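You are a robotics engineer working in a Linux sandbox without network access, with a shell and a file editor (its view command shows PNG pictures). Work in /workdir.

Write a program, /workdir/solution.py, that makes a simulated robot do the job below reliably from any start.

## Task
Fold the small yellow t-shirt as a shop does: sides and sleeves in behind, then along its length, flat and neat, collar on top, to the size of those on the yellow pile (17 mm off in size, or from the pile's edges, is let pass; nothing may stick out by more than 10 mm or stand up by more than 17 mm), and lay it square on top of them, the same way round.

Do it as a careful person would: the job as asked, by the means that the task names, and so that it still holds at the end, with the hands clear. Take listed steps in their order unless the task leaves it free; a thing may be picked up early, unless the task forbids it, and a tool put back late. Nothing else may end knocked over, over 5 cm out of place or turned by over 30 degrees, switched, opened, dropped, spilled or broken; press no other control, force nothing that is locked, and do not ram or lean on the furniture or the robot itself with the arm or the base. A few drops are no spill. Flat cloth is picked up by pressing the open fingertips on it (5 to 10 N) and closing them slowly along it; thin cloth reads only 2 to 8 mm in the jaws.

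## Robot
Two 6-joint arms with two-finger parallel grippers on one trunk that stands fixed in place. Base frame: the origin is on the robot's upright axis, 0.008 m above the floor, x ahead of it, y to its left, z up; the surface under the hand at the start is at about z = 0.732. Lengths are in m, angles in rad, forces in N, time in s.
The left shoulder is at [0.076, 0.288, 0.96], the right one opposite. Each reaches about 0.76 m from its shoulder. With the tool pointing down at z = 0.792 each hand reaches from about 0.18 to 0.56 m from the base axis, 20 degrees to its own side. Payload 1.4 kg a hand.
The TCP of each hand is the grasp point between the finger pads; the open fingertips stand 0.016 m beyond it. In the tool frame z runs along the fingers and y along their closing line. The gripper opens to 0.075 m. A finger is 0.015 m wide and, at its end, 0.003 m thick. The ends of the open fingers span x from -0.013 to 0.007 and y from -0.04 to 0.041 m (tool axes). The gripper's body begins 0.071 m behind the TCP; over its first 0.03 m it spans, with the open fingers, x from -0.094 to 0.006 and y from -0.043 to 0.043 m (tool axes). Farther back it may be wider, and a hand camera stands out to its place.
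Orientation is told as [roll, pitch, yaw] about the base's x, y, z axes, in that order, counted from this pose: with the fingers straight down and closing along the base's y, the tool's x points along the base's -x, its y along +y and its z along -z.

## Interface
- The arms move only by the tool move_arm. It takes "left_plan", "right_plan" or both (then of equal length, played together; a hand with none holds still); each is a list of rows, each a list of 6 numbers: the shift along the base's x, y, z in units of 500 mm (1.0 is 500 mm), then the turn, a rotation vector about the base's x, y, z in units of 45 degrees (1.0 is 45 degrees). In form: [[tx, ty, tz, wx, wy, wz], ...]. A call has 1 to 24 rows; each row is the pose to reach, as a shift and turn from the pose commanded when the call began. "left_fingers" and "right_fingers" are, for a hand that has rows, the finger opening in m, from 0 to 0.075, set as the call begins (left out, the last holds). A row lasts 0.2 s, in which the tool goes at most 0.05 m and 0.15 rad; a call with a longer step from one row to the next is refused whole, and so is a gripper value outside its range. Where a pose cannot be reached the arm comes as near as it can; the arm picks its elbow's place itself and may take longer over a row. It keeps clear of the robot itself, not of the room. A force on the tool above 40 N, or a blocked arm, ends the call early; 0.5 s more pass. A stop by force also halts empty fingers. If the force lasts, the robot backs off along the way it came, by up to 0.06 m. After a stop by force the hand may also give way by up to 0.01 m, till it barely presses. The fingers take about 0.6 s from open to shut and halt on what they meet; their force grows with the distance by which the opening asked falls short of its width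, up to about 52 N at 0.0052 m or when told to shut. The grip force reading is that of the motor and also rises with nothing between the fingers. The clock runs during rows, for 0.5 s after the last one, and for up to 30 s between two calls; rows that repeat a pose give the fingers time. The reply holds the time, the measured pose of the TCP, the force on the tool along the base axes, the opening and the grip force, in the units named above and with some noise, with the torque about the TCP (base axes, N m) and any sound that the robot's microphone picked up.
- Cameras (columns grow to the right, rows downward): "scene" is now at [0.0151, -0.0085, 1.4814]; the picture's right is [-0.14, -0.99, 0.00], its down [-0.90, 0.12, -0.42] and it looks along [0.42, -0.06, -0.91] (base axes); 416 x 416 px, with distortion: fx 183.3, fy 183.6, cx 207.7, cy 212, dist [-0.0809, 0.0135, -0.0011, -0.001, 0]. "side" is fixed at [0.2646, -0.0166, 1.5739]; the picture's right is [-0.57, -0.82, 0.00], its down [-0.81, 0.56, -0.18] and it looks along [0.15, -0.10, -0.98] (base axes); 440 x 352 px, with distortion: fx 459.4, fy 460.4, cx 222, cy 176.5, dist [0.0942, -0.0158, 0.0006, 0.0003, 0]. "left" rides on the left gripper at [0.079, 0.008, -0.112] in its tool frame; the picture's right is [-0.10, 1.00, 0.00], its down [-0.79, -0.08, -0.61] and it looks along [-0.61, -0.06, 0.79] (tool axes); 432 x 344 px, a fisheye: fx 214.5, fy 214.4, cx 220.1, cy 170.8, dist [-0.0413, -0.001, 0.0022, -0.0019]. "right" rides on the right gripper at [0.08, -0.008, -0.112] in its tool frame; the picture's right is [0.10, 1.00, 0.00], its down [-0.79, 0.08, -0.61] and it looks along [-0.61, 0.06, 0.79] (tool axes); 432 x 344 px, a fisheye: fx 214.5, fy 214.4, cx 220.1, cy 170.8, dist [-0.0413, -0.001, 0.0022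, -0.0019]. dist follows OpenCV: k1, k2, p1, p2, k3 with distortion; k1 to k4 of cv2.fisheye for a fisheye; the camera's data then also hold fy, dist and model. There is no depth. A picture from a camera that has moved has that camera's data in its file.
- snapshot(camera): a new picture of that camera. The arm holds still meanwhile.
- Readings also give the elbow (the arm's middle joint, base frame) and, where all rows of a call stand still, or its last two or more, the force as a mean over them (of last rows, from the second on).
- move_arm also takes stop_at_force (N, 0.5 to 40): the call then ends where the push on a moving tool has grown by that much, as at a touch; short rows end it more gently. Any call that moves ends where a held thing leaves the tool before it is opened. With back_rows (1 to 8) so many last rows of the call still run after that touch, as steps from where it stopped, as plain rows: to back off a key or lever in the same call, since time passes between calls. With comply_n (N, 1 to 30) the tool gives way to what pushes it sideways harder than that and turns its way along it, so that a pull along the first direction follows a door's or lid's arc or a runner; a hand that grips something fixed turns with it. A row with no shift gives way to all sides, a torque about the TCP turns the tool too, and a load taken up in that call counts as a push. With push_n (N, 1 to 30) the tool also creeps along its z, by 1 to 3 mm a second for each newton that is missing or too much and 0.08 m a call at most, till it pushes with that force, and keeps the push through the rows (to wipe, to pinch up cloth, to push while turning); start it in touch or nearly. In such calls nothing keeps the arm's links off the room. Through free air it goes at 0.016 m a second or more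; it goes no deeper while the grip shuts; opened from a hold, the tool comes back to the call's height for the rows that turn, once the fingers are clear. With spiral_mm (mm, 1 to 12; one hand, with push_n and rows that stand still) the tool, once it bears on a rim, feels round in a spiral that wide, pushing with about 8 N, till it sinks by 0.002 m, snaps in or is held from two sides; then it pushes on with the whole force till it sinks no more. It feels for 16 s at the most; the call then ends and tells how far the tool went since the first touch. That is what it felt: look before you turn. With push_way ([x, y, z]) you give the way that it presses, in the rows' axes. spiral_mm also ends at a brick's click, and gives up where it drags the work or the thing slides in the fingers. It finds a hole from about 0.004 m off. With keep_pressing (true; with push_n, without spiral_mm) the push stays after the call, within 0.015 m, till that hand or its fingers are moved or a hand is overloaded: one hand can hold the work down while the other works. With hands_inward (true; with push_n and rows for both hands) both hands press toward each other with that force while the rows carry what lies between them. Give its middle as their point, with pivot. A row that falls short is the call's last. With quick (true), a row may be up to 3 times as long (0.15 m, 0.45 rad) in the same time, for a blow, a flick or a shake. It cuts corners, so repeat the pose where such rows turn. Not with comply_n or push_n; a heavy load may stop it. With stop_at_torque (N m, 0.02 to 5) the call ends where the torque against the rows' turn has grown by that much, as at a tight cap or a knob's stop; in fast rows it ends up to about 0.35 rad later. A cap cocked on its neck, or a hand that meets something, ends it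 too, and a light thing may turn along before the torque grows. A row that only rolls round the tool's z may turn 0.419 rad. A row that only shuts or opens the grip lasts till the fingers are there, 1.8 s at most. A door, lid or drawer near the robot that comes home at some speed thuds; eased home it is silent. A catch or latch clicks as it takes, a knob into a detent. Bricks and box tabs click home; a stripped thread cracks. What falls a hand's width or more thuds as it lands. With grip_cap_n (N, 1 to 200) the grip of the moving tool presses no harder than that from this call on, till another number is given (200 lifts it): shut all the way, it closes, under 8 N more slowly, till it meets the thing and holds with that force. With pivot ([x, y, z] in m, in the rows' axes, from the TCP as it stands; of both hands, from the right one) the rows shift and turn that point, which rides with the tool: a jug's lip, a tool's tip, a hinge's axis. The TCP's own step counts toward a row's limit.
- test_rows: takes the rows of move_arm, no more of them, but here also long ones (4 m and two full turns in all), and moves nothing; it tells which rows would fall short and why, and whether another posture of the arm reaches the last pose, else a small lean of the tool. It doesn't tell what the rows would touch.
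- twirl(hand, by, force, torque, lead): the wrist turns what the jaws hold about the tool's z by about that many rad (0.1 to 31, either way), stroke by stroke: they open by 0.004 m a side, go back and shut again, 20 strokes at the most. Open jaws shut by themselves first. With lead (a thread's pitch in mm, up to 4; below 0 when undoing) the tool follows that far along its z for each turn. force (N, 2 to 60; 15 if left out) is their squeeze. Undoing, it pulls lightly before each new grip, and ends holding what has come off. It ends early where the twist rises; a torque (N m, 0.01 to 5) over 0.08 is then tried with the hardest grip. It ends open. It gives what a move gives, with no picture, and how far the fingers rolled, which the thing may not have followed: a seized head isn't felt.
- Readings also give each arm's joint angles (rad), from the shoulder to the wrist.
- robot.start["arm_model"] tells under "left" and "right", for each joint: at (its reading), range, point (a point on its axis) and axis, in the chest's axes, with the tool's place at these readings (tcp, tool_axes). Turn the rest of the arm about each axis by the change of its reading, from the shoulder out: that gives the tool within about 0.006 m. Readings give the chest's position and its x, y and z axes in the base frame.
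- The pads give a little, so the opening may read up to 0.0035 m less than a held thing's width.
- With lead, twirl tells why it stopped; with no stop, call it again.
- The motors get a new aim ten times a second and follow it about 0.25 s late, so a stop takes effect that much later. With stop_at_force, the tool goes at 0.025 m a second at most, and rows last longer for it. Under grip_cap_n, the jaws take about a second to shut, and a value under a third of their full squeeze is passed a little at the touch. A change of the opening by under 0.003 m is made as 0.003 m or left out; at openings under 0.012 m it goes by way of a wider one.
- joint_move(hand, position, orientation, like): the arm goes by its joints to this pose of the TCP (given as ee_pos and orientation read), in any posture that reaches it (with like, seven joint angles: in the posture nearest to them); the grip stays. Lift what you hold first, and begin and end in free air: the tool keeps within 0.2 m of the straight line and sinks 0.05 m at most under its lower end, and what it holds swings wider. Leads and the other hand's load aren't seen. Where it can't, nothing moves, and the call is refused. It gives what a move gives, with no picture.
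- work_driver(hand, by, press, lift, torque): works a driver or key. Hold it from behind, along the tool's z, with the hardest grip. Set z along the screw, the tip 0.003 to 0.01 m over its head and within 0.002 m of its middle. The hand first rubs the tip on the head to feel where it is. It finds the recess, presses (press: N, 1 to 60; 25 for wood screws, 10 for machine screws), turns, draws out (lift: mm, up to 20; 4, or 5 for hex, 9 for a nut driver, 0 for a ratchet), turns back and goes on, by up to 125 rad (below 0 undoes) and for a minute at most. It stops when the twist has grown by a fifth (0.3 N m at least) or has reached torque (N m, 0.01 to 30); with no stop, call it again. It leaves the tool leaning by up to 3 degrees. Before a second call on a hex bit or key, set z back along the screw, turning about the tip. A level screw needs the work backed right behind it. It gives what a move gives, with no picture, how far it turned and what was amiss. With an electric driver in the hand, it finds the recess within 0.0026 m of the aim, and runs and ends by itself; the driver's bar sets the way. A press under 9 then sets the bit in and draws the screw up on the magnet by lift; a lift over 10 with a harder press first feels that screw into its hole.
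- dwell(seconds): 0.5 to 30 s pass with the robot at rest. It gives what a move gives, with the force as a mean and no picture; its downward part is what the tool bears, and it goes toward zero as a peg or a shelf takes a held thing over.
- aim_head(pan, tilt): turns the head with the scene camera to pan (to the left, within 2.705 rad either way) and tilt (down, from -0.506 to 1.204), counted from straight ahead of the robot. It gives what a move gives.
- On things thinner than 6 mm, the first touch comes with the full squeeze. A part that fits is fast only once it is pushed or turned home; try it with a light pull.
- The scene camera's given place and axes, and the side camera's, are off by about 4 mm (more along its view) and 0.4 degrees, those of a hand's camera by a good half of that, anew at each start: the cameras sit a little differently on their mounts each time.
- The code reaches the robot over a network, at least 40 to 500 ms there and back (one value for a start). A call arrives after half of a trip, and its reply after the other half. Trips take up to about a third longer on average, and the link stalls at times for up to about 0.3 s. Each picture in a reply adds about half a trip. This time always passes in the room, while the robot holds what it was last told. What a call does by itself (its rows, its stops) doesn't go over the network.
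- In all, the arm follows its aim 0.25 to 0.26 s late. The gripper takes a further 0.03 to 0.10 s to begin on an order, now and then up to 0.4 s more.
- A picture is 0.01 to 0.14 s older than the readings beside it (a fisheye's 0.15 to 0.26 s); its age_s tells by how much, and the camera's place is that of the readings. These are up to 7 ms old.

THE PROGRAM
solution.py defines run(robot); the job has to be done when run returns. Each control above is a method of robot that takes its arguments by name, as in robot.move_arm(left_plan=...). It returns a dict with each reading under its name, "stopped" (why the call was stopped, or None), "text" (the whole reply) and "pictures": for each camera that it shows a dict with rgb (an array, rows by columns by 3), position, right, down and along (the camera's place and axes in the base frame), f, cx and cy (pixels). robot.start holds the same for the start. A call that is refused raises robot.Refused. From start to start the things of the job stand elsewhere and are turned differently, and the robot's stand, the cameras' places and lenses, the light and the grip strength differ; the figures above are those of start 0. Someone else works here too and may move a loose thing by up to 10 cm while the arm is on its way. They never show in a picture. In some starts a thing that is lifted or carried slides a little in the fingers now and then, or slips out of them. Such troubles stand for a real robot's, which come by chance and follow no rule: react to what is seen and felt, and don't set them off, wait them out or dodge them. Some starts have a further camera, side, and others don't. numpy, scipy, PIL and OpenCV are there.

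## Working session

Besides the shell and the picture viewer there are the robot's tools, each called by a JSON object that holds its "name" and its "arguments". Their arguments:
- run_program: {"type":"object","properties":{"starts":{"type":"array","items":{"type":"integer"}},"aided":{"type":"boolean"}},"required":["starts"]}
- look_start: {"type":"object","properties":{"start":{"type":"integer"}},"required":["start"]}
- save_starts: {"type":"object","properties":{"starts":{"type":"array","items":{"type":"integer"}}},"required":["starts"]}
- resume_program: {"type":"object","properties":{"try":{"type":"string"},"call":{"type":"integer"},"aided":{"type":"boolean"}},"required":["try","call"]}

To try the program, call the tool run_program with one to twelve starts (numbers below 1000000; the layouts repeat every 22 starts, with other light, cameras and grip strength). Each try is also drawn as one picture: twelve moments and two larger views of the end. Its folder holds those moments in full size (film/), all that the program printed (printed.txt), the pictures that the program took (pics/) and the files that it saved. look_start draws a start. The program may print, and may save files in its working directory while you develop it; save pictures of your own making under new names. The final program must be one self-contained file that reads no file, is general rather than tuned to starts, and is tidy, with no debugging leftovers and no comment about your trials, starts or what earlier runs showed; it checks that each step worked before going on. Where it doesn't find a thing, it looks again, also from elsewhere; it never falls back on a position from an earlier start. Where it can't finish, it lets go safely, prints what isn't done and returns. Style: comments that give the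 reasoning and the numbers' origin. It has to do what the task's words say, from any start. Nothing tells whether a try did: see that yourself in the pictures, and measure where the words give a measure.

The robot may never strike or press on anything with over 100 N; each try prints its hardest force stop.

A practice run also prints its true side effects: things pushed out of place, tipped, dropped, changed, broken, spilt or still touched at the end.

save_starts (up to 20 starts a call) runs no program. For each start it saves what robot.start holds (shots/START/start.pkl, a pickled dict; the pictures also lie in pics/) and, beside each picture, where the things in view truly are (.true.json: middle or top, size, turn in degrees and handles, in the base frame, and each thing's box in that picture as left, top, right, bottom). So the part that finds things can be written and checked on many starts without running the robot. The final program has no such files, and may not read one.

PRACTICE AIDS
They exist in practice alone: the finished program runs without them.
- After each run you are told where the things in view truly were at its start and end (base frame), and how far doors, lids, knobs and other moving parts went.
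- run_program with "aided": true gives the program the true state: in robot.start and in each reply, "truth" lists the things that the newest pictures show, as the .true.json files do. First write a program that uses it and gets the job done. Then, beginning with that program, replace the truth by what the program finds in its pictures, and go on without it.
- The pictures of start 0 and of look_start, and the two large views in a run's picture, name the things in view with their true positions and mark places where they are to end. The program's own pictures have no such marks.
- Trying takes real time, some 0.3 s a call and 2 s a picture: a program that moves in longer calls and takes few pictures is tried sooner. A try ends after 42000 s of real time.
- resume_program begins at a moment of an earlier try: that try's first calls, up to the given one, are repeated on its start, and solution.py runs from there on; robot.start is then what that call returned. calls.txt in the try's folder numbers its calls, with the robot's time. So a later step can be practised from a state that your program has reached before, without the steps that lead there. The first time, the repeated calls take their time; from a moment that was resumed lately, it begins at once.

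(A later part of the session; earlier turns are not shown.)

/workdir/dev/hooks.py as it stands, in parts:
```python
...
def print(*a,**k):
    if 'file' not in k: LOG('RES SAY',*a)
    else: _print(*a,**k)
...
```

View /tmp/a.png

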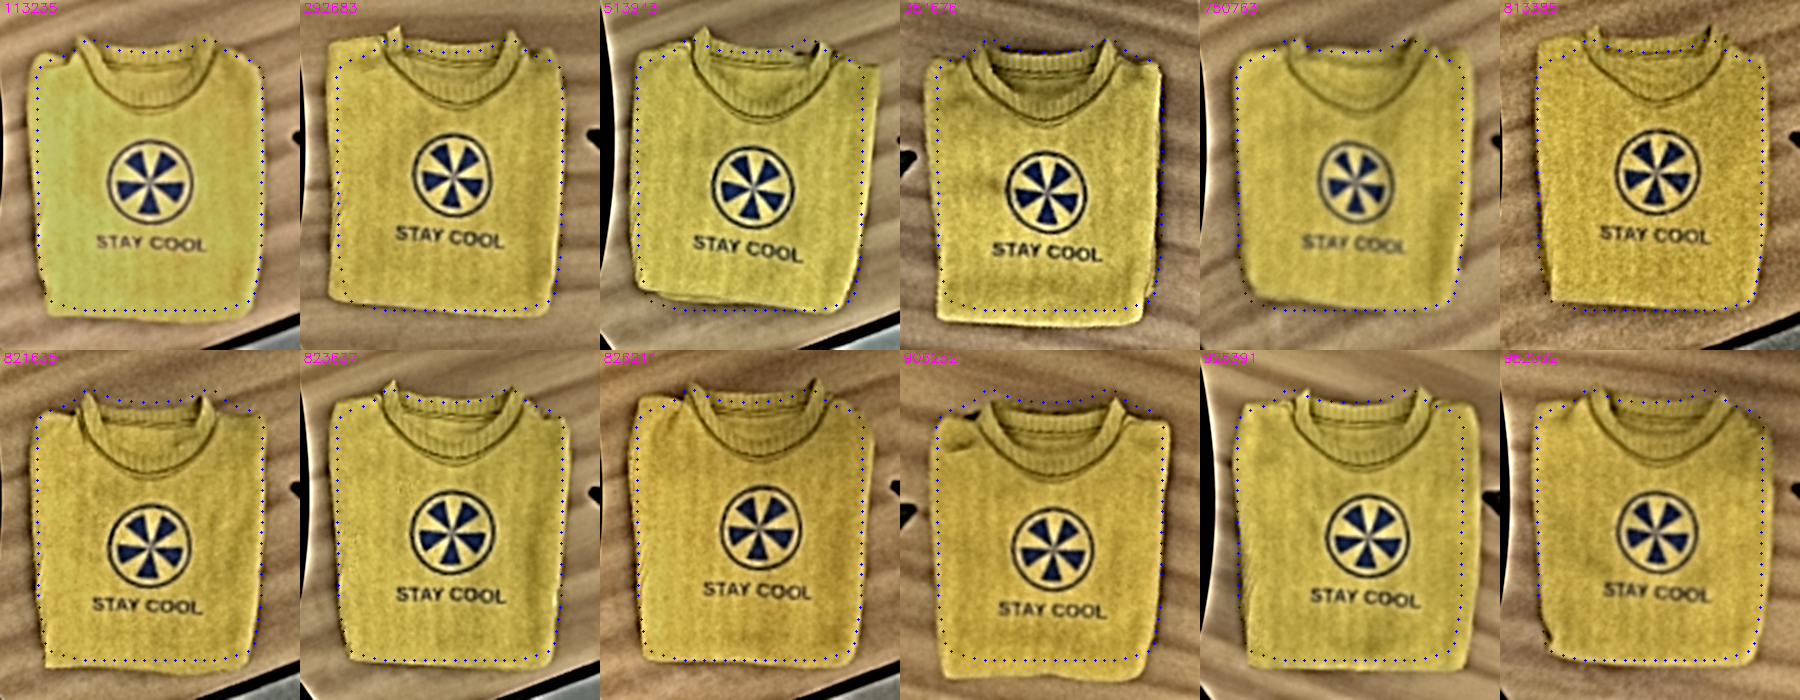

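{"name": "run_program", "arguments": {"starts": [922460,762544,743647,685857,886938,437391,340856,139997,151240,207277,535408,582204]}}

```text
start 922460: the program ran to its end; ended at 374 s after 199 calls; force stops 0; side effects: none; picture: runs/066_start922460/film.png
truly, at the start (base frame, m): small yellow t-shirt middle [0.489, -0.038, 0.749], its own corners (two of the hem, then the upper outer ends) [[0.285, -0.237, 0.749], [0.235, 0.092, 0.749], [0.564, 0.229, 0.75], [0.641, -0.27, 0.75]], the middle of its top edge [0.689, -0.007, 0.748], 100% lying open; folded yellow t-shirt middle [0.349, -0.512, 0.778], turned -117.0 degrees; folded yellow t-shirt middle [0.358, -0.51, 0.757], turned -119.0 degrees
truly, at the end (base frame, m): small yellow t-shirt middle [0.345, -0.508, 0.8], its own corners (two of the hem, then the upper outer ends) [[0.428, -0.524, 0.796], [0.388, -0.584, 0.794], [0.4, -0.481, 0.798], [0.371, -0.567, 0.805]], the middle of its top edge [0.451, -0.555, 0.79], 28% lying open; folded yellow t-shirt middle [0.349, -0.513, 0.778], turned -117.0 degrees; folded yellow t-shirt middle [0.358, -0.51, 0.757], turned -119.0 degrees
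The shirt measures 183 x 218 mm, those of the pile 181 x 218 mm; its edges are within 7 mm of theirs.
Done.

start 762544: the program ran to its end; ended at 296 s after 187 calls; force stops 0; side effects: none; picture: runs/066_start762544/film.png
truly, at the start (base frame, m): small yellow t-shirt middle [0.496, 0.045, 0.735], its own corners (two of the hem, then the upper outer ends) [[0.252, -0.105, 0.735], [0.276, 0.227, 0.735], [0.628, 0.288, 0.736], [0.592, -0.215, 0.736]], the middle of its top edge [0.698, 0.03, 0.735], 100% lying open; folded yellow t-shirt middle [0.414, -0.427, 0.764], turned -99.0 degrees; folded yellow t-shirt middle [0.424, -0.427, 0.743], turned -101.0 degrees
truly, at the end (base frame, m): small yellow t-shirt middle [0.407, -0.422, 0.786], its own corners (two of the hem, then the upper outer ends) [[0.497, -0.411, 0.782], [0.475, -0.472, 0.78], [0.457, -0.378, 0.784], [0.445, -0.476, 0.796]], the middle of its top edge [0.523, -0.436, 0.776], 28% lying open; folded yellow t-shirt middle [0.414, -0.427, 0.764], turned -99.0 degrees; folded yellow t-shirt middle [0.424, -0.427, 0.743], turned -101.0 degrees
The shirt measures 182 x 222 mm, those of the pile 181 x 218 mm; its edges are within 4 mm of theirs.
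Done.

start 743647: the program ran to its end; ended at 312 s after 202 calls; force stops 0; side effects: none; picture: runs/066_start743647/film.png
truly, at the start (base frame, m): small yellow t-shirt middle [0.476, 0.031, 0.734], its own corners (two of the hem, then the upper outer ends) [[0.241, -0.131, 0.733], [0.247, 0.202, 0.734], [0.595, 0.281, 0.734], [0.586, -0.223, 0.734]], the middle of its top edge [0.678, 0.028, 0.733], 100% lying open; folded yellow t-shirt middle [0.375, -0.425, 0.763], turned -81.0 degrees; folded yellow t-shirt middle [0.386, -0.413, 0.742], turned -83.0 degrees
truly, at the end (base frame, m): small yellow t-shirt middle [0.369, -0.422, 0.786], its own corners (two of the hem, then the upper outer ends) [[0.451, -0.379, 0.781], [0.453, -0.435, 0.778], [0.378, -0.398, 0.781], [0.428, -0.45, 0.793]], the middle of its top edge [0.475, -0.399, 0.776], 27% lying open; folded yellow t-shirt middle [0.375, -0.425, 0.763], turned -81.0 degrees; folded yellow t-shirt middle [0.386, -0.413, 0.742], turned -83.0 degrees
The shirt measures 181 x 217 mm, those of the pile 181 x 218 mm; its edges are within 7 mm of theirs.
Done.

start 685857: the program ran to its end; ended at 321 s after 196 calls; force stops 0; side effects: none; picture: runs/066_start685857/film.png
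truly, at the start (base frame, m): small yellow t-shirt middle [0.46, 0.137, 0.739], its own corners (two of the hem, then the upper outer ends) [[0.234, -0.038, 0.739], [0.222, 0.295, 0.739], [0.564, 0.394, 0.74], [0.584, -0.11, 0.74]], the middle of its top edge [0.662, 0.145, 0.739], 100% lying open; folded yellow t-shirt middle [0.431, -0.325, 0.768], turned -55.0 degrees; folded yellow t-shirt middle [0.437, -0.315, 0.747], turned -57.0 degrees
truly, at the end (base frame, m): small yellow t-shirt middle [0.424, -0.335, 0.792], its own corners (two of the hem, then the upper outer ends) [[0.465, -0.248, 0.784], [0.507, -0.332, 0.784], [0.415, -0.317, 0.783], [0.492, -0.345, 0.803]], the middle of its top edge [0.515, -0.269, 0.78], 27% lying open
The shirt measures 183 x 216 mm, those of the pile 181 x 218 mm; its edges are within 11 mm of theirs.
Done.

start 886938: the program ran to its end; ended at 305 s after 180 calls; force stops 0; side effects: none; picture: runs/066_start886938/film.png
truly, at the start (base frame, m): small yellow t-shirt middle [0.475, 0.029, 0.741], its own corners (two of the hem, then the upper outer ends) [[0.229, -0.115, 0.741], [0.26, 0.217, 0.741], [0.612, 0.27, 0.742], [0.566, -0.232, 0.742]], the middle of its top edge [0.677, 0.011, 0.74], 100% lying open; folded yellow t-shirt middle [0.346, -0.423, 0.77], turned -86.0 degrees; folded yellow t-shirt middle [0.358, -0.412, 0.749], turned -88.0 degrees
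truly, at the end (base frame, m): small yellow t-shirt middle [0.338, -0.423, 0.793], its own corners (two of the hem, then the upper outer ends) [[0.418, -0.392, 0.786], [0.418, -0.46, 0.786], [0.354, -0.383, 0.79], [0.387, -0.462, 0.799]], the middle of its top edge [0.447, -0.412, 0.782], 26% lying open; folded yellow t-shirt middle [0.345, -0.423, 0.77], turned -86.0 degrees; folded yellow t-shirt middle [0.358, -0.412, 0.749], turned -88.0 degrees
The shirt measures 181 x 216 mm, those of the pile 181 x 218 mm; its edges are within 3 mm of theirs.
Done.

start 437391: the program ran to its end; ended at 272 s after 179 calls; force stops 0; side effects: none; picture: runs/066_start437391/film.png
truly, at the start (base frame, m): small yellow t-shirt middle [0.408, 0.053, 0.733], its own corners (two of the hem, then the upper outer ends) [[0.171, -0.105, 0.732], [0.183, 0.227, 0.732], [0.532, 0.301, 0.733], [0.513, -0.203, 0.733]], the middle of its top edge [0.611, 0.045, 0.732], 100% lying open; folded yellow t-shirt middle [0.388, -0.402, 0.761], turned -98.0 degrees; folded yellow t-shirt middle [0.398, -0.404, 0.74], turned -101.0 degrees
truly, at the end (base frame, m): small yellow t-shirt middle [0.384, -0.4, 0.785], its own corners (two of the hem, then the upper outer ends) [[0.47, -0.375, 0.778], [0.451, -0.46, 0.777], [0.405, -0.384, 0.785], [0.433, -0.428, 0.781]], the middle of its top edge [0.492, -0.409, 0.773], 28% lying open; folded yellow t-shirt middle [0.388, -0.402, 0.761], turned -98.0 degrees; folded yellow t-shirt middle [0.398, -0.404, 0.74], turned -101.0 degrees
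The shirt measures 187 x 215 mm, those of the pile 181 x 218 mm; its edges are within 4 mm of theirs.
Done.

start 340856: the program ran to its end; ended at 335 s after 202 calls; force stops 0; side effects: none; picture: runs/066_start340856/film.png
truly, at the start (base frame, m): small yellow t-shirt middle [0.538, 0.174, 0.733], its own corners (two of the hem, then the upper outer ends) [[0.399, -0.075, 0.733], [0.258, 0.227, 0.733], [0.535, 0.451, 0.734], [0.749, -0.006, 0.734]], the middle of its top edge [0.722, 0.26, 0.733], 100% lying open; folded yellow t-shirt middle [0.432, -0.294, 0.762], turned -81.0 degrees; folded yellow t-shirt middle [0.441, -0.29, 0.741], turned -83.0 degrees
truly, at the end (base frame, m): small yellow t-shirt middle [0.429, -0.292, 0.785], its own corners (two of the hem, then the upper outer ends) [[0.504, -0.276, 0.778], [0.508, -0.325, 0.778], [0.432, -0.287, 0.778], [0.495, -0.321, 0.795]], the middle of its top edge [0.54, -0.287, 0.774], 27% lying open
The shirt measures 181 x 216 mm, those of the pile 181 x 218 mm; its edges are within 10 mm of theirs.
Done.

start 139997: the program ran to its end; ended at 301 s after 170 calls; force stops 0; side effects: none; picture: runs/066_start139997/film.png
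truly, at the start (base frame, m): small yellow t-shirt middle [0.441, -0.026, 0.736], its own corners (two of the hem, then the upper outer ends) [[0.208, -0.191, 0.736], [0.211, 0.142, 0.736], [0.558, 0.225, 0.737], [0.554, -0.279, 0.737]], the middle of its top edge [0.644, -0.028, 0.735], 100% lying open; folded yellow t-shirt middle [0.302, -0.443, 0.765], turned -85.0 degrees; folded yellow t-shirt middle [0.314, -0.433, 0.744], turned -88.0 degrees
truly, at the end (base frame, m): small yellow t-shirt middle [0.296, -0.439, 0.787], its own corners (two of the hem, then the upper outer ends) [[0.375, -0.399, 0.781], [0.379, -0.47, 0.78], [0.323, -0.401, 0.784], [0.333, -0.459, 0.785]], the middle of its top edge [0.406, -0.429, 0.777], 28% lying open; folded yellow t-shirt middle [0.302, -0.443, 0.765], turned -85.0 degrees; folded yellow t-shirt middle [0.314, -0.433, 0.744], turned -88.0 degrees
The shirt measures 190 x 217 mm, those of the pile 181 x 218 mm; its edges are within 11 mm of theirs.
Done.

start 151240: the program ran to its end; ended at 361 s after 198 calls; force stops 0; side effects: none; picture: runs/066_start151240/film.png
truly, at the start (base frame, m): small yellow t-shirt middle [0.52, -0.101, 0.732], its own corners (two of the hem, then the upper outer ends) [[0.285, -0.263, 0.732], [0.292, 0.07, 0.732], [0.64, 0.149, 0.733], [0.629, -0.355, 0.733]], the middle of its top edge [0.723, -0.105, 0.732], 100% lying open; folded yellow t-shirt middle [0.384, -0.537, 0.761], turned -82.0 degrees; folded yellow t-shirt middle [0.394, -0.53, 0.74], turned -85.0 degrees
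truly, at the end (base frame, m): small yellow t-shirt middle [0.372, -0.548, 0.784], its own corners (two of the hem, then the upper outer ends) [[0.451, -0.517, 0.778], [0.444, -0.603, 0.776], [0.371, -0.538, 0.777], [0.43, -0.579, 0.789]], the middle of its top edge [0.483, -0.53, 0.773], 28% lying open; folded yellow t-shirt middle [0.384, -0.537, 0.761], turned -82.0 degrees; folded yellow t-shirt middle [0.394, -0.53, 0.74], turned -85.0 degrees
The shirt measures 187 x 220 mm, those of the pile 181 x 218 mm; its edges are within 15 mm of theirs.
Done.

start 207277: the program ran to its end; ended at 322 s after 203 calls; force stops 0; side effects: none; picture: runs/066_start207277/film.png
truly, at the start (base frame, m): small yellow t-shirt middle [0.507, -0.111, 0.751], its own corners (two of the hem, then the upper outer ends) [[0.248, -0.232, 0.75], [0.31, 0.096, 0.751], [0.667, 0.115, 0.751], [0.572, -0.381, 0.751]], the middle of its top edge [0.706, -0.149, 0.75], 100% lying open; folded yellow t-shirt middle [0.356, -0.585, 0.78], turned -126.0 degrees; folded yellow t-shirt middle [0.365, -0.582, 0.758], turned -129.0 degrees
truly, at the end (base frame, m): small yellow t-shirt middle [0.346, -0.575, 0.803], its own corners (two of the hem, then the upper outer ends) [[0.425, -0.625, 0.798], [0.385, -0.664, 0.795], [0.313, -0.576, 0.8], [0.364, -0.627, 0.815]], the middle of its top edge [0.432, -0.643, 0.793], 27% lying open; folded yellow t-shirt middle [0.356, -0.585, 0.78], turned -126.0 degrees; folded yellow t-shirt middle [0.365, -0.582, 0.758], turned -129.0 degrees
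The upper half came out too long; laying it over again.
The shirt measures 186 x 215 mm, those of the pile 181 x 218 mm; its edges are within 5 mm of theirs.
Done.

start 535408: the program ran to its end; ended at 304 s after 170 calls; force stops 0; side effects: none; picture: runs/066_start535408/film.png
truly, at the start (base frame, m): small yellow t-shirt middle [0.437, 0.082, 0.75], its own corners (two of the hem, then the upper outer ends) [[0.175, -0.031, 0.75], [0.246, 0.295, 0.75], [0.603, 0.304, 0.751], [0.495, -0.189, 0.751]], the middle of its top edge [0.635, 0.039, 0.75], 100% lying open; folded yellow t-shirt middle [0.365, -0.341, 0.779], turned -96.0 degrees; folded yellow t-shirt middle [0.375, -0.345, 0.758], turned -99.0 degrees
truly, at the end (base frame, m): small yellow t-shirt middle [0.364, -0.337, 0.802], its own corners (two of the hem, then the upper outer ends) [[0.45, -0.315, 0.796], [0.439, -0.377, 0.794], [0.378, -0.32, 0.797], [0.408, -0.374, 0.806]], the middle of its top edge [0.471, -0.354, 0.791], 28% lying open; folded yellow t-shirt middle [0.365, -0.342, 0.779], turned -97.0 degrees; folded yellow t-shirt middle [0.375, -0.345, 0.758], turned -99.0 degrees
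The shirt measures 185 x 214 mm, those of the pile 181 x 218 mm; its edges are within 10 mm of theirs.
Done.

start 582204: the program ran to its end; ended at 293 s after 190 calls; force stops 0; side effects: none; picture: runs/066_start582204/film.png
truly, at the start (base frame, m): small yellow t-shirt middle [0.495, 0.086, 0.734], its own corners (two of the hem, then the upper outer ends) [[0.294, -0.116, 0.733], [0.239, 0.212, 0.734], [0.566, 0.354, 0.735], [0.65, -0.144, 0.734]], the middle of its top edge [0.695, 0.12, 0.733], 100% lying open; folded yellow t-shirt middle [0.407, -0.403, 0.763], turned -73.0 degrees; folded yellow t-shirt middle [0.417, -0.391, 0.742], turned -75.0 degrees
truly, at the end (base frame, m): small yellow t-shirt middle [0.4, -0.405, 0.786], its own corners (two of the hem, then the upper outer ends) [[0.464, -0.345, 0.778], [0.483, -0.434, 0.779], [0.397, -0.416, 0.778], [0.461, -0.422, 0.794]], the middle of its top edge [0.507, -0.367, 0.775], 27% lying open; folded yellow t-shirt middle [0.407, -0.403, 0.763], turned -73.0 degrees
The shirt measures 181 x 218 mm, those of the pile 181 x 218 mm; its edges are within 3 mm of theirs.
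Done.
```

```bash
cd /workdir && python3 dev/clean.py 066 | grep -v '^packet'; ls runs/066_start207277/film; python3 - <<'EOF'
import glob
from PIL import Image
ds=sorted(glob.glob('/workdir/runs/066_start*'),key=lambda s:int(s.split('start')[1]))
print([Image.open(d+'/film.png').size for d in ds])
EOF
```

```text
139997 pile [ 302 -444  773] -84.8 | du   1 dv   1 yaw  2.7 | size 217 x 179/201 (before 218 x 179/193 slant 0.49 emb [-5  3]) emb [-8 -1] off 11
151240 pile [ 383 -540  770] -81.8 | du  -4 dv  -9 yaw -1.7 | size 220 x 181/193 (before 223 x 169/191 slant 0.45 emb [-6  3]) emb [-7 -1] off 15
207277 pile [ 354 -584  786] -126.2 | du  -3 dv   0 yaw -0.2 | size 215 x 178/193 (before 218 x 182/192 slant 0.41 emb [-10  -5]) emb [-13  -5] off 5
340856 pile [ 432 -294  769] -80.6 | du   5 dv  -1 yaw -2.3 | size 216 x 170/192 (before 220 x 168/191 slant 0.45 emb [-3 -2]) emb [-6 -3] off 10
437391 pile [ 391 -401  772] -98.0 | du   3 dv  -0 yaw  0.0 | size 215 x 172/202 (before 217 x 174/189 slant 0.47 emb [-9 -1]) emb [-10  -2] off 5
535408 pile [ 369 -338  788] -95.9 | du   6 dv   1 yaw  1.2 | size 214 x 177/193 (before 218 x 180/189 slant 0.47 emb [-5  0]) emb [-8 -2] off 10
582204 pile [ 404 -405  772] -72.6 | du   1 dv   0 yaw  1.3 | size 218 x 169/194 (before 219 x 175/185 slant 0.48 emb [-5 -2]) emb [-6 -2] off 3
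685857 pile [ 431 -325  775] -54.6 | du  -2 dv  -6 yaw -2.3 | size 216 x 175/191 (before 221 x 171/185 slant 0.48 emb [-5  2]) emb [-8  1] off 11
743647 pile [ 376 -423  771] -80.6 | du   2 dv   1 yaw  2.9 | size 217 x 169/193 (before 222 x 173/183 slant 0.42 emb [-5  2]) emb [-7 -1] off 7
762544 pile [ 417 -426  772] -98.5 | du   1 dv   1 yaw  0.6 | size 222 x 177/187 (before 226 x 174/189 slant 0.45 emb [-5  0]) emb [-7 -2] off 4
886938 pile [ 348 -421  777] -85.2 | du  -1 dv  -1 yaw  0.5 | size 216 x 170/191 (before 216 x 172/188 slant 0.46 emb [-5  0]) emb [-8 -2] off 3
922460 pile [ 349 -512  788] -116.6 | du   4 dv   1 yaw  1.7 | size 218 x 179/186 (before 223 x 179/186 slant 0.42 emb [-3  0]) emb [-6 -3] off 7
00_0s.png
01_30s.png
02_63s.png
03_88s.png
04_120s.png
05_154s.png
06_195s.png
07_239s.png
08_257s.png
09_275s.png
10_282s.png
11_322s.png
[(1280, 1000), (1280, 1000), (1280, 1000), (1280, 1000), (1280, 1000), (1280, 1000), (1280, 1000), (1280, 1000), (1280, 1000), (1280, 1000), (1280, 1000), (1280, 1000)]
```

View /tmp/a.png

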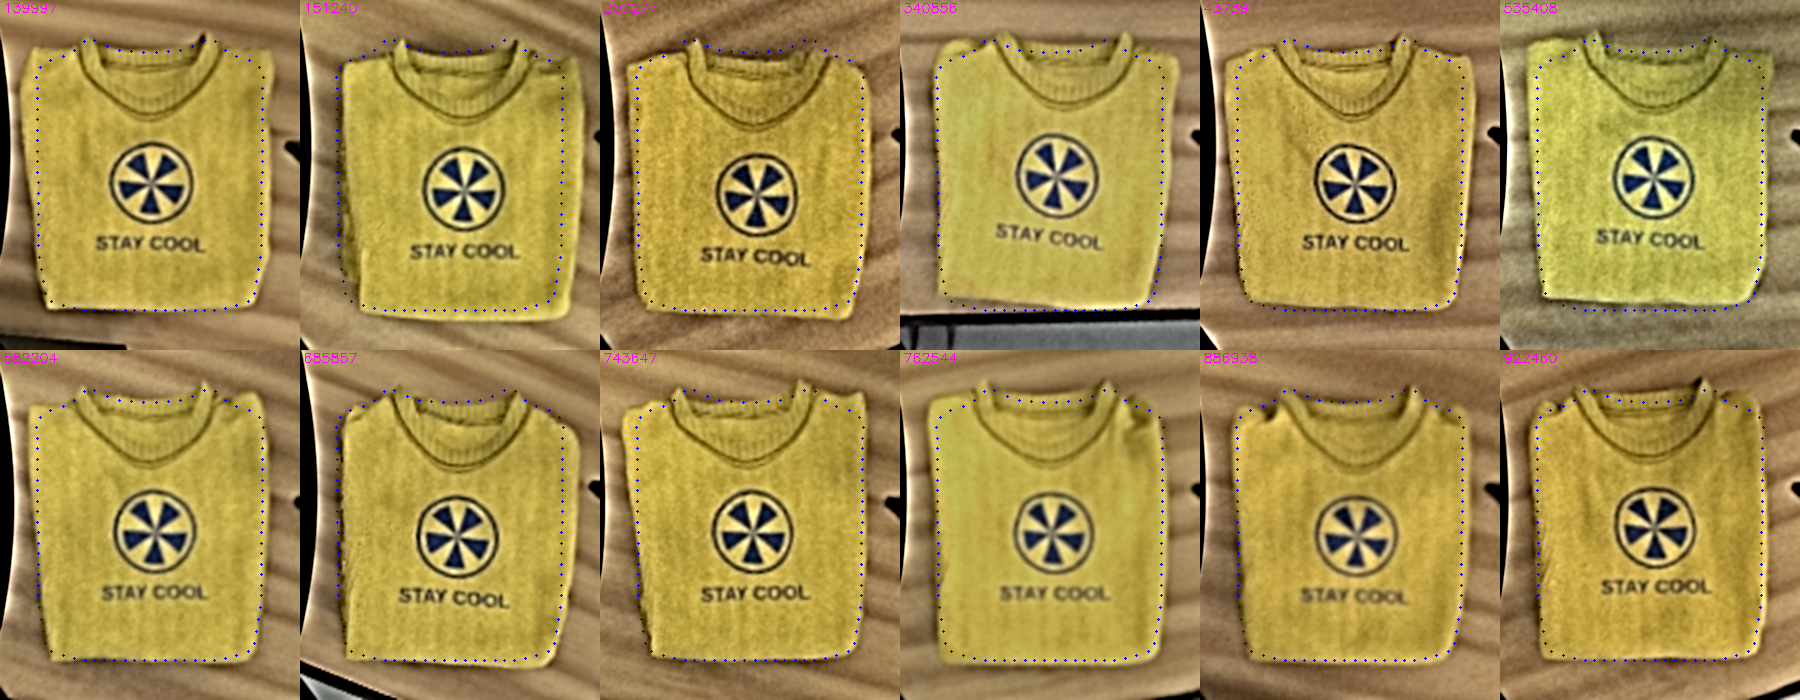

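View /workdir/runs/066_start207277/film.png

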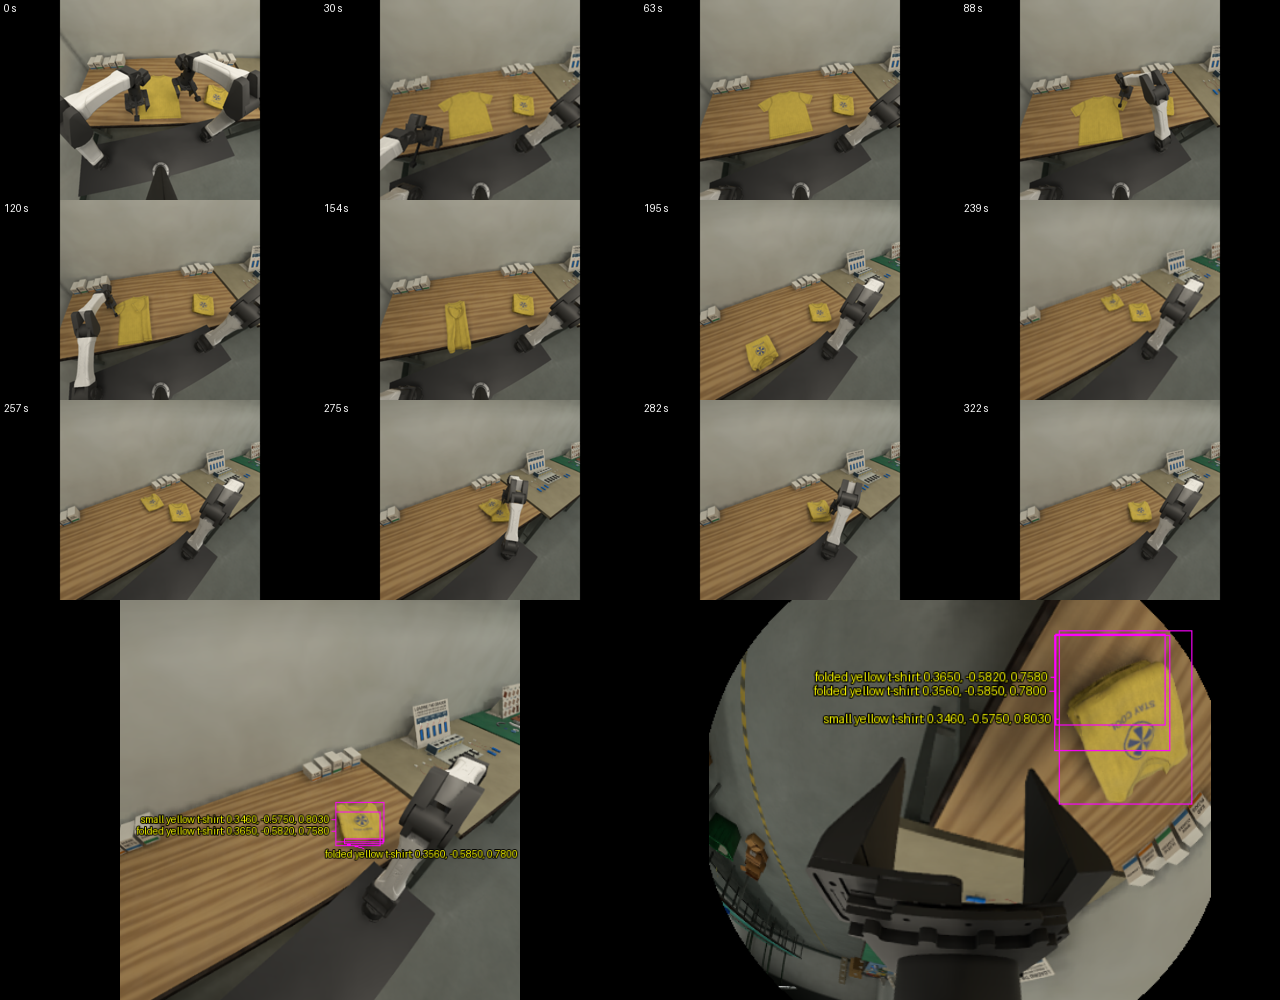

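{"name": "run_program", "arguments": {"starts": [741507,182950,977701,466890,670552,46865,843000,122439,85059,892597,319573,315827]}}

```text
start 741507: the program ran to its end; ended at 313 s after 186 calls; force stops 0; side effects: none; picture: runs/067_start741507/film.png
truly, at the start (base frame, m): small yellow t-shirt middle [0.449, -0.004, 0.74], its own corners (two of the hem, then the upper outer ends) [[0.207, -0.155, 0.739], [0.229, 0.178, 0.74], [0.58, 0.24, 0.74], [0.546, -0.263, 0.74]], the middle of its top edge [0.651, -0.017, 0.739], 100% lying open; folded yellow t-shirt middle [0.341, -0.481, 0.769], turned -123.0 degrees; folded yellow t-shirt middle [0.351, -0.478, 0.747], turned -126.0 degrees
truly, at the end (base frame, m): small yellow t-shirt middle [0.337, -0.473, 0.792], its own corners (two of the hem, then the upper outer ends) [[0.416, -0.512, 0.787], [0.361, -0.561, 0.784], [0.383, -0.456, 0.788], [0.352, -0.532, 0.795]], the middle of its top edge [0.432, -0.537, 0.781], 28% lying open; folded yellow t-shirt middle [0.341, -0.482, 0.769], turned -123.0 degrees; folded yellow t-shirt middle [0.351, -0.478, 0.747], turned -126.0 degrees
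The shirt measures 183 x 218 mm, those of the pile 181 x 218 mm; its edges are within 6 mm of theirs.
Done.

start 182950: the program ran to its end; ended at 329 s after 189 calls; force stops 0; side effects: none; picture: runs/067_start182950/film.png
truly, at the start (base frame, m): small yellow t-shirt middle [0.461, 0.221, 0.741], its own corners (two of the hem, then the upper outer ends) [[0.242, 0.037, 0.74], [0.217, 0.369, 0.74], [0.555, 0.482, 0.741], [0.594, -0.022, 0.741]], the middle of its top edge [0.662, 0.237, 0.74], 100% lying open; folded yellow t-shirt middle [0.497, -0.31, 0.769], turned -80.0 degrees; folded yellow t-shirt middle [0.506, -0.305, 0.748], turned -83.0 degrees
truly, at the end (base frame, m): small yellow t-shirt middle [0.49, -0.308, 0.791], its own corners (two of the hem, then the upper outer ends) [[0.564, -0.27, 0.785], [0.565, -0.342, 0.788], [0.506, -0.289, 0.785], [0.55, -0.342, 0.797]], the middle of its top edge [0.606, -0.297, 0.782], 28% lying open
The shirt measures 185 x 220 mm, those of the pile 181 x 218 mm; its edges are within 8 mm of theirs.
Done.

start 977701: the program ran to its end; ended at 300 s after 190 calls; force stops 0; side effects: none; picture: runs/067_start977701/film.png
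truly, at the start (base frame, m): small yellow t-shirt middle [0.482, 0.057, 0.746], its own corners (two of the hem, then the upper outer ends) [[0.211, -0.032, 0.746], [0.311, 0.286, 0.746], [0.667, 0.264, 0.747], [0.516, -0.218, 0.747]], the middle of its top edge [0.675, -0.004, 0.746], 100% lying open; folded yellow t-shirt middle [0.343, -0.442, 0.775], turned -98.0 degrees; folded yellow t-shirt middle [0.353, -0.441, 0.754], turned -101.0 degrees
truly, at the end (base frame, m): small yellow t-shirt middle [0.333, -0.436, 0.798], its own corners (two of the hem, then the upper outer ends) [[0.419, -0.439, 0.791], [0.41, -0.489, 0.792], [0.379, -0.399, 0.796], [0.382, -0.465, 0.796]], the middle of its top edge [0.443, -0.457, 0.788], 27% lying open; folded yellow t-shirt middle [0.343, -0.442, 0.775], turned -99.0 degrees; folded yellow t-shirt middle [0.353, -0.441, 0.754], turned -101.0 degrees
The shirt measures 183 x 217 mm, those of the pile 181 x 218 mm; its edges are within 4 mm of theirs.
Done.

start 466890: the program ran to its end; ended at 359 s after 215 calls; force stops 0; side effects: none; picture: runs/067_start466890/film.png
truly, at the start (base frame, m): small yellow t-shirt middle [0.57, 0.146, 0.743], its own corners (two of the hem, then the upper outer ends) [[0.367, -0.055, 0.742], [0.315, 0.274, 0.743], [0.643, 0.413, 0.743], [0.722, -0.085, 0.743]], the middle of its top edge [0.77, 0.178, 0.742], 100% lying open; folded yellow t-shirt middle [0.572, -0.308, 0.772], turned -70.0 degrees
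truly, at the end (base frame, m): small yellow t-shirt middle [0.554, -0.312, 0.795], its own corners (two of the hem, then the upper outer ends) [[0.619, -0.249, 0.788], [0.636, -0.316, 0.788], [0.55, -0.316, 0.787], [0.605, -0.343, 0.804]], the middle of its top edge [0.664, -0.273, 0.784], 28% lying open
The shirt measures 186 x 222 mm, those of the pile 181 x 218 mm; its edges are within 9 mm of theirs.
Done.

start 670552: the program ran to its end; ended at 373 s after 206 calls; force stops 0; side effects: none; picture: runs/067_start670552/film.png
truly, at the start (base frame, m): small yellow t-shirt middle [0.523, -0.033, 0.748], its own corners (two of the hem, then the upper outer ends) [[0.318, -0.232, 0.748], [0.269, 0.098, 0.748], [0.599, 0.233, 0.749], [0.673, -0.266, 0.749]], the middle of its top edge [0.723, -0.003, 0.748], 100% lying open; folded yellow t-shirt middle [0.543, -0.463, 0.777], turned -81.0 degrees; folded yellow t-shirt middle [0.554, -0.451, 0.756], turned -84.0 degrees
truly, at the end (base frame, m): small yellow t-shirt middle [0.524, -0.465, 0.8], its own corners (two of the hem, then the upper outer ends) [[0.599, -0.399, 0.794], [0.608, -0.492, 0.793], [0.553, -0.423, 0.792], [0.581, -0.503, 0.811]], the middle of its top edge [0.634, -0.45, 0.789], 27% lying open
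The shirt measures 183 x 218 mm, those of the pile 181 x 218 mm; its edges are within 9 mm of theirs.
Done.

start 46865: the program ran to its end; ended at 271 s after 182 calls; force stops 0; side effects: none; picture: runs/067_start46865/film.png
truly, at the start (base frame, m): small yellow t-shirt middle [0.449, -0.039, 0.744], its own corners (two of the hem, then the upper outer ends) [[0.208, -0.193, 0.744], [0.226, 0.139, 0.744], [0.576, 0.207, 0.745], [0.55, -0.297, 0.745]], the middle of its top edge [0.651, -0.05, 0.744], 100% lying open; folded yellow t-shirt middle [0.436, -0.504, 0.773], turned -74.0 degrees; folded yellow t-shirt middle [0.446, -0.493, 0.752], turned -77.0 degrees
truly, at the end (base frame, m): small yellow t-shirt middle [0.424, -0.508, 0.796], its own corners (two of the hem, then the upper outer ends) [[0.484, -0.444, 0.789], [0.506, -0.536, 0.789], [0.441, -0.463, 0.795], [0.485, -0.528, 0.801]], the middle of its top edge [0.533, -0.474, 0.785], 28% lying open; folded yellow t-shirt middle [0.436, -0.504, 0.773], turned -74.0 degrees; folded yellow t-shirt middle [0.446, -0.493, 0.752], turned -77.0 degrees
The shirt measures 184 x 221 mm, those of the pile 181 x 218 mm; its edges are within 6 mm of theirs.
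Done.

start 843000: the program ran to its end; ended at 300 s after 174 calls; force stops 0; side effects: none; picture: runs/067_start843000/film.png
truly, at the start (base frame, m): small yellow t-shirt middle [0.431, -0.02, 0.742], its own corners (two of the hem, then the upper outer ends) [[0.196, -0.182, 0.741], [0.203, 0.151, 0.741], [0.55, 0.229, 0.741], [0.54, -0.275, 0.742]], the middle of its top edge [0.634, -0.025, 0.741], 100% lying open; folded yellow t-shirt middle [0.369, -0.49, 0.77], turned -87.0 degrees; folded yellow t-shirt middle [0.381, -0.483, 0.749], turned -90.0 degrees
truly, at the end (base frame, m): small yellow t-shirt middle [0.353, -0.494, 0.793], its own corners (two of the hem, then the upper outer ends) [[0.424, -0.459, 0.786], [0.424, -0.533, 0.789], [0.36, -0.487, 0.786], [0.406, -0.534, 0.8]], the middle of its top edge [0.472, -0.489, 0.782], 28% lying open; folded yellow t-shirt middle [0.367, -0.493, 0.77], turned -87.0 degrees; folded yellow t-shirt middle [0.381, -0.483, 0.749], turned -90.0 degrees
The shirt measures 184 x 223 mm, those of the pile 181 x 218 mm; its edges are within 8 mm of theirs.
Done.

start 122439: the program ran to its end; ended at 312 s after 170 calls; force stops 0; side effects: none; picture: runs/067_start122439/film.png
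truly, at the start (base frame, m): small yellow t-shirt middle [0.408, 0.053, 0.751], its own corners (two of the hem, then the upper outer ends) [[0.171, -0.105, 0.75], [0.183, 0.227, 0.75], [0.532, 0.301, 0.751], [0.513, -0.203, 0.751]], the middle of its top edge [0.611, 0.045, 0.75], 100% lying open; folded yellow t-shirt middle [0.388, -0.402, 0.78], turned -98.0 degrees; folded yellow t-shirt middle [0.398, -0.404, 0.758], turned -101.0 degrees
truly, at the end (base frame, m): small yellow t-shirt middle [0.382, -0.396, 0.802], its own corners (two of the hem, then the upper outer ends) [[0.469, -0.383, 0.797], [0.447, -0.462, 0.795], [0.406, -0.373, 0.798], [0.43, -0.432, 0.806]], the middle of its top edge [0.492, -0.415, 0.792], 29% lying open; folded yellow t-shirt middle [0.388, -0.402, 0.78], turned -98.0 degrees; folded yellow t-shirt middle [0.398, -0.404, 0.758], turned -101.0 degrees
The shirt measures 188 x 217 mm, those of the pile 181 x 218 mm; its edges are within 5 mm of theirs.
Done.

start 85059: the program ran to its end; ended at 297 s after 188 calls; force stops 0; side effects: none; picture: runs/067_start85059/film.png
truly, at the start (base frame, m): small yellow t-shirt middle [0.46, 0.137, 0.735], its own corners (two of the hem, then the upper outer ends) [[0.234, -0.038, 0.735], [0.221, 0.295, 0.735], [0.564, 0.394, 0.736], [0.584, -0.11, 0.736]], the middle of its top edge [0.662, 0.145, 0.735], 100% lying open; folded yellow t-shirt middle [0.431, -0.325, 0.764], turned -55.0 degrees; folded yellow t-shirt middle [0.437, -0.315, 0.743], turned -57.0 degrees
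truly, at the end (base frame, m): small yellow t-shirt middle [0.425, -0.325, 0.787], its own corners (two of the hem, then the upper outer ends) [[0.473, -0.25, 0.78], [0.505, -0.297, 0.78], [0.427, -0.278, 0.784], [0.487, -0.333, 0.788]], the middle of its top edge [0.516, -0.259, 0.776], 28% lying open
The shirt measures 180 x 218 mm, those of the pile 181 x 218 mm; its edges are within 4 mm of theirs.
Done.

start 892597: the program ran to its end; ended at 307 s after 199 calls; force stops 0; side effects: none; picture: runs/067_start892597/film.png
truly, at the start (base frame, m): small yellow t-shirt middle [0.483, -0.062, 0.741], its own corners (two of the hem, then the upper outer ends) [[0.211, -0.15, 0.741], [0.313, 0.167, 0.741], [0.669, 0.144, 0.742], [0.515, -0.337, 0.742]], the middle of its top edge [0.676, -0.124, 0.741], 100% lying open; folded yellow t-shirt middle [0.396, -0.555, 0.77], turned -128.0 degrees; folded yellow t-shirt middle [0.405, -0.553, 0.749], turned -131.0 degrees
truly, at the end (base frame, m): small yellow t-shirt middle [0.395, -0.548, 0.792], its own corners (two of the hem, then the upper outer ends) [[0.478, -0.588, 0.791], [0.416, -0.645, 0.786], [0.443, -0.531, 0.789], [0.407, -0.603, 0.794]], the middle of its top edge [0.482, -0.615, 0.782], 28% lying open; folded yellow t-shirt middle [0.396, -0.555, 0.77], turned -128.0 degrees; folded yellow t-shirt middle [0.405, -0.553, 0.749], turned -131.0 degrees
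The shirt measures 183 x 217 mm, those of the pile 181 x 218 mm; its edges are within 5 mm of theirs.
Done.

start 319573: the program ran to its end; ended at 361 s after 214 calls; force stops 0; side effects: none; picture: runs/067_start319573/film.png
truly, at the start (base frame, m): small yellow t-shirt middle [0.501, 0.154, 0.743], its own corners (two of the hem, then the upper outer ends) [[0.296, -0.044, 0.742], [0.248, 0.285, 0.743], [0.578, 0.42, 0.743], [0.651, -0.079, 0.743]], the middle of its top edge [0.702, 0.183, 0.742], 100% lying open; folded yellow t-shirt middle [0.5, -0.231, 0.772], turned -101.0 degrees; folded yellow t-shirt middle [0.508, -0.226, 0.751], turned -104.0 degrees
truly, at the end (base frame, m): small yellow t-shirt middle [0.495, -0.23, 0.795], its own corners (two of the hem, then the upper outer ends) [[0.571, -0.24, 0.791], [0.557, -0.265, 0.787], [0.498, -0.219, 0.793], [0.535, -0.275, 0.797]], the middle of its top edge [0.612, -0.253, 0.783], 27% lying open
The shirt measures 176 x 223 mm, those of the pile 181 x 218 mm; its edges are within 7 mm of theirs.
Done.

start 315827: the program ran to its end; ended at 343 s after 207 calls; force stops 0; side effects: none; picture: runs/067_start315827/film.png
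truly, at the start (base frame, m): small yellow t-shirt middle [0.464, 0.092, 0.743], its own corners (two of the hem, then the upper outer ends) [[0.219, -0.054, 0.743], [0.247, 0.277, 0.743], [0.6, 0.333, 0.744], [0.557, -0.169, 0.744]], the middle of its top edge [0.666, 0.075, 0.743], 100% lying open; folded yellow t-shirt middle [0.488, -0.367, 0.772], turned -89.0 degrees; folded yellow t-shirt middle [0.498, -0.367, 0.751], turned -91.0 degrees
truly, at the end (base frame, m): small yellow t-shirt middle [0.477, -0.364, 0.794], its own corners (two of the hem, then the upper outer ends) [[0.553, -0.323, 0.789], [0.544, -0.405, 0.788], [0.509, -0.318, 0.792], [0.529, -0.403, 0.803]], the middle of its top edge [0.596, -0.376, 0.784], 29% lying open
The shirt measures 184 x 227 mm, those of the pile 181 x 218 mm; its edges are within 8 mm of theirs.
Done.
```

```bash
cd /workdir && sed -n '/^class Piece/,/^def /p' solution.py; grep -n "^FOLDED\|^PILE_EDGE" -B3 -A3 solution.py; sed -n '/^def fit_pile/,/^def /p' solution.py
```

```text
class Piece:
    """The shirt with its sides folded in, as traced in one picture.

    frame lies on its middle line. sides (by hand), near and far hold the (u, v) of its edges in that frame.
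    """

    def __init__(self, view, frame, near, far, height):
        for _ in range(2):
            ends = [(near + 0.015, 0.09), (far - 0.035, 0.09)]
            self.sides = {"left": view.trace(frame, *ends, height),
                          "right": view.trace(frame, *np.multiply(ends, [1, -1])[::-1], height)}
            if min(map(len, self.sides.values())) < 8:
                raise Trouble("the shirt's folded sides can't be made out")
            left, right = (fit_line(*self.sides[hand].T) for hand in HANDS)
            slope, offset = (left + right) / 2
            self.frame, frame = frame, frame.moved(0.0, offset, np.arctan(slope))
        self.view, self.widths = view, np.polyval(left - right, [ends[0][0], ends[1][0]])
        self.near = view.trace(self.frame, (near, -0.07), (near, 0.07), height)
        self.far = view.trace(self.frame, (far - 0.012, 0.08), (far - 0.012, -0.08), height)


def disturbed(before, after, table):
165-# The same for a shirt of the pile, from its middle: fold, side, shoulder, collar.
166-HALF_FOLDED = [(-0.108, 0.056), (-0.1, 0.083), (-0.061, 0.089), (0.082, 0.0905), (0.09, 0.085),
167-               (0.096, 0.064), (0.11, 0.049), (0.1, 0.029)]
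168:PILE_EDGE = -0.008      # its rounded sides are widest this far under its top
169-
170-
171-def mirrored(half, neck):
def fit_pile(view, guess):
    """The top shirt's frame and the share of its outline seen. Its size in the picture tells its height."""
    places = [search(view, FOLDED, guess.moved(0, 0, k * np.pi / 2), PILE_EDGE, 0.12, 0.8, 0.004) for k in range(4)]
    fits = [fit_outline(view, FOLDED, place, PILE_EDGE, (16, 8, 4), height_known=False) for place in places]
    return max(fits, key=lambda fit: fit[1])


def find_pile(rig):
```

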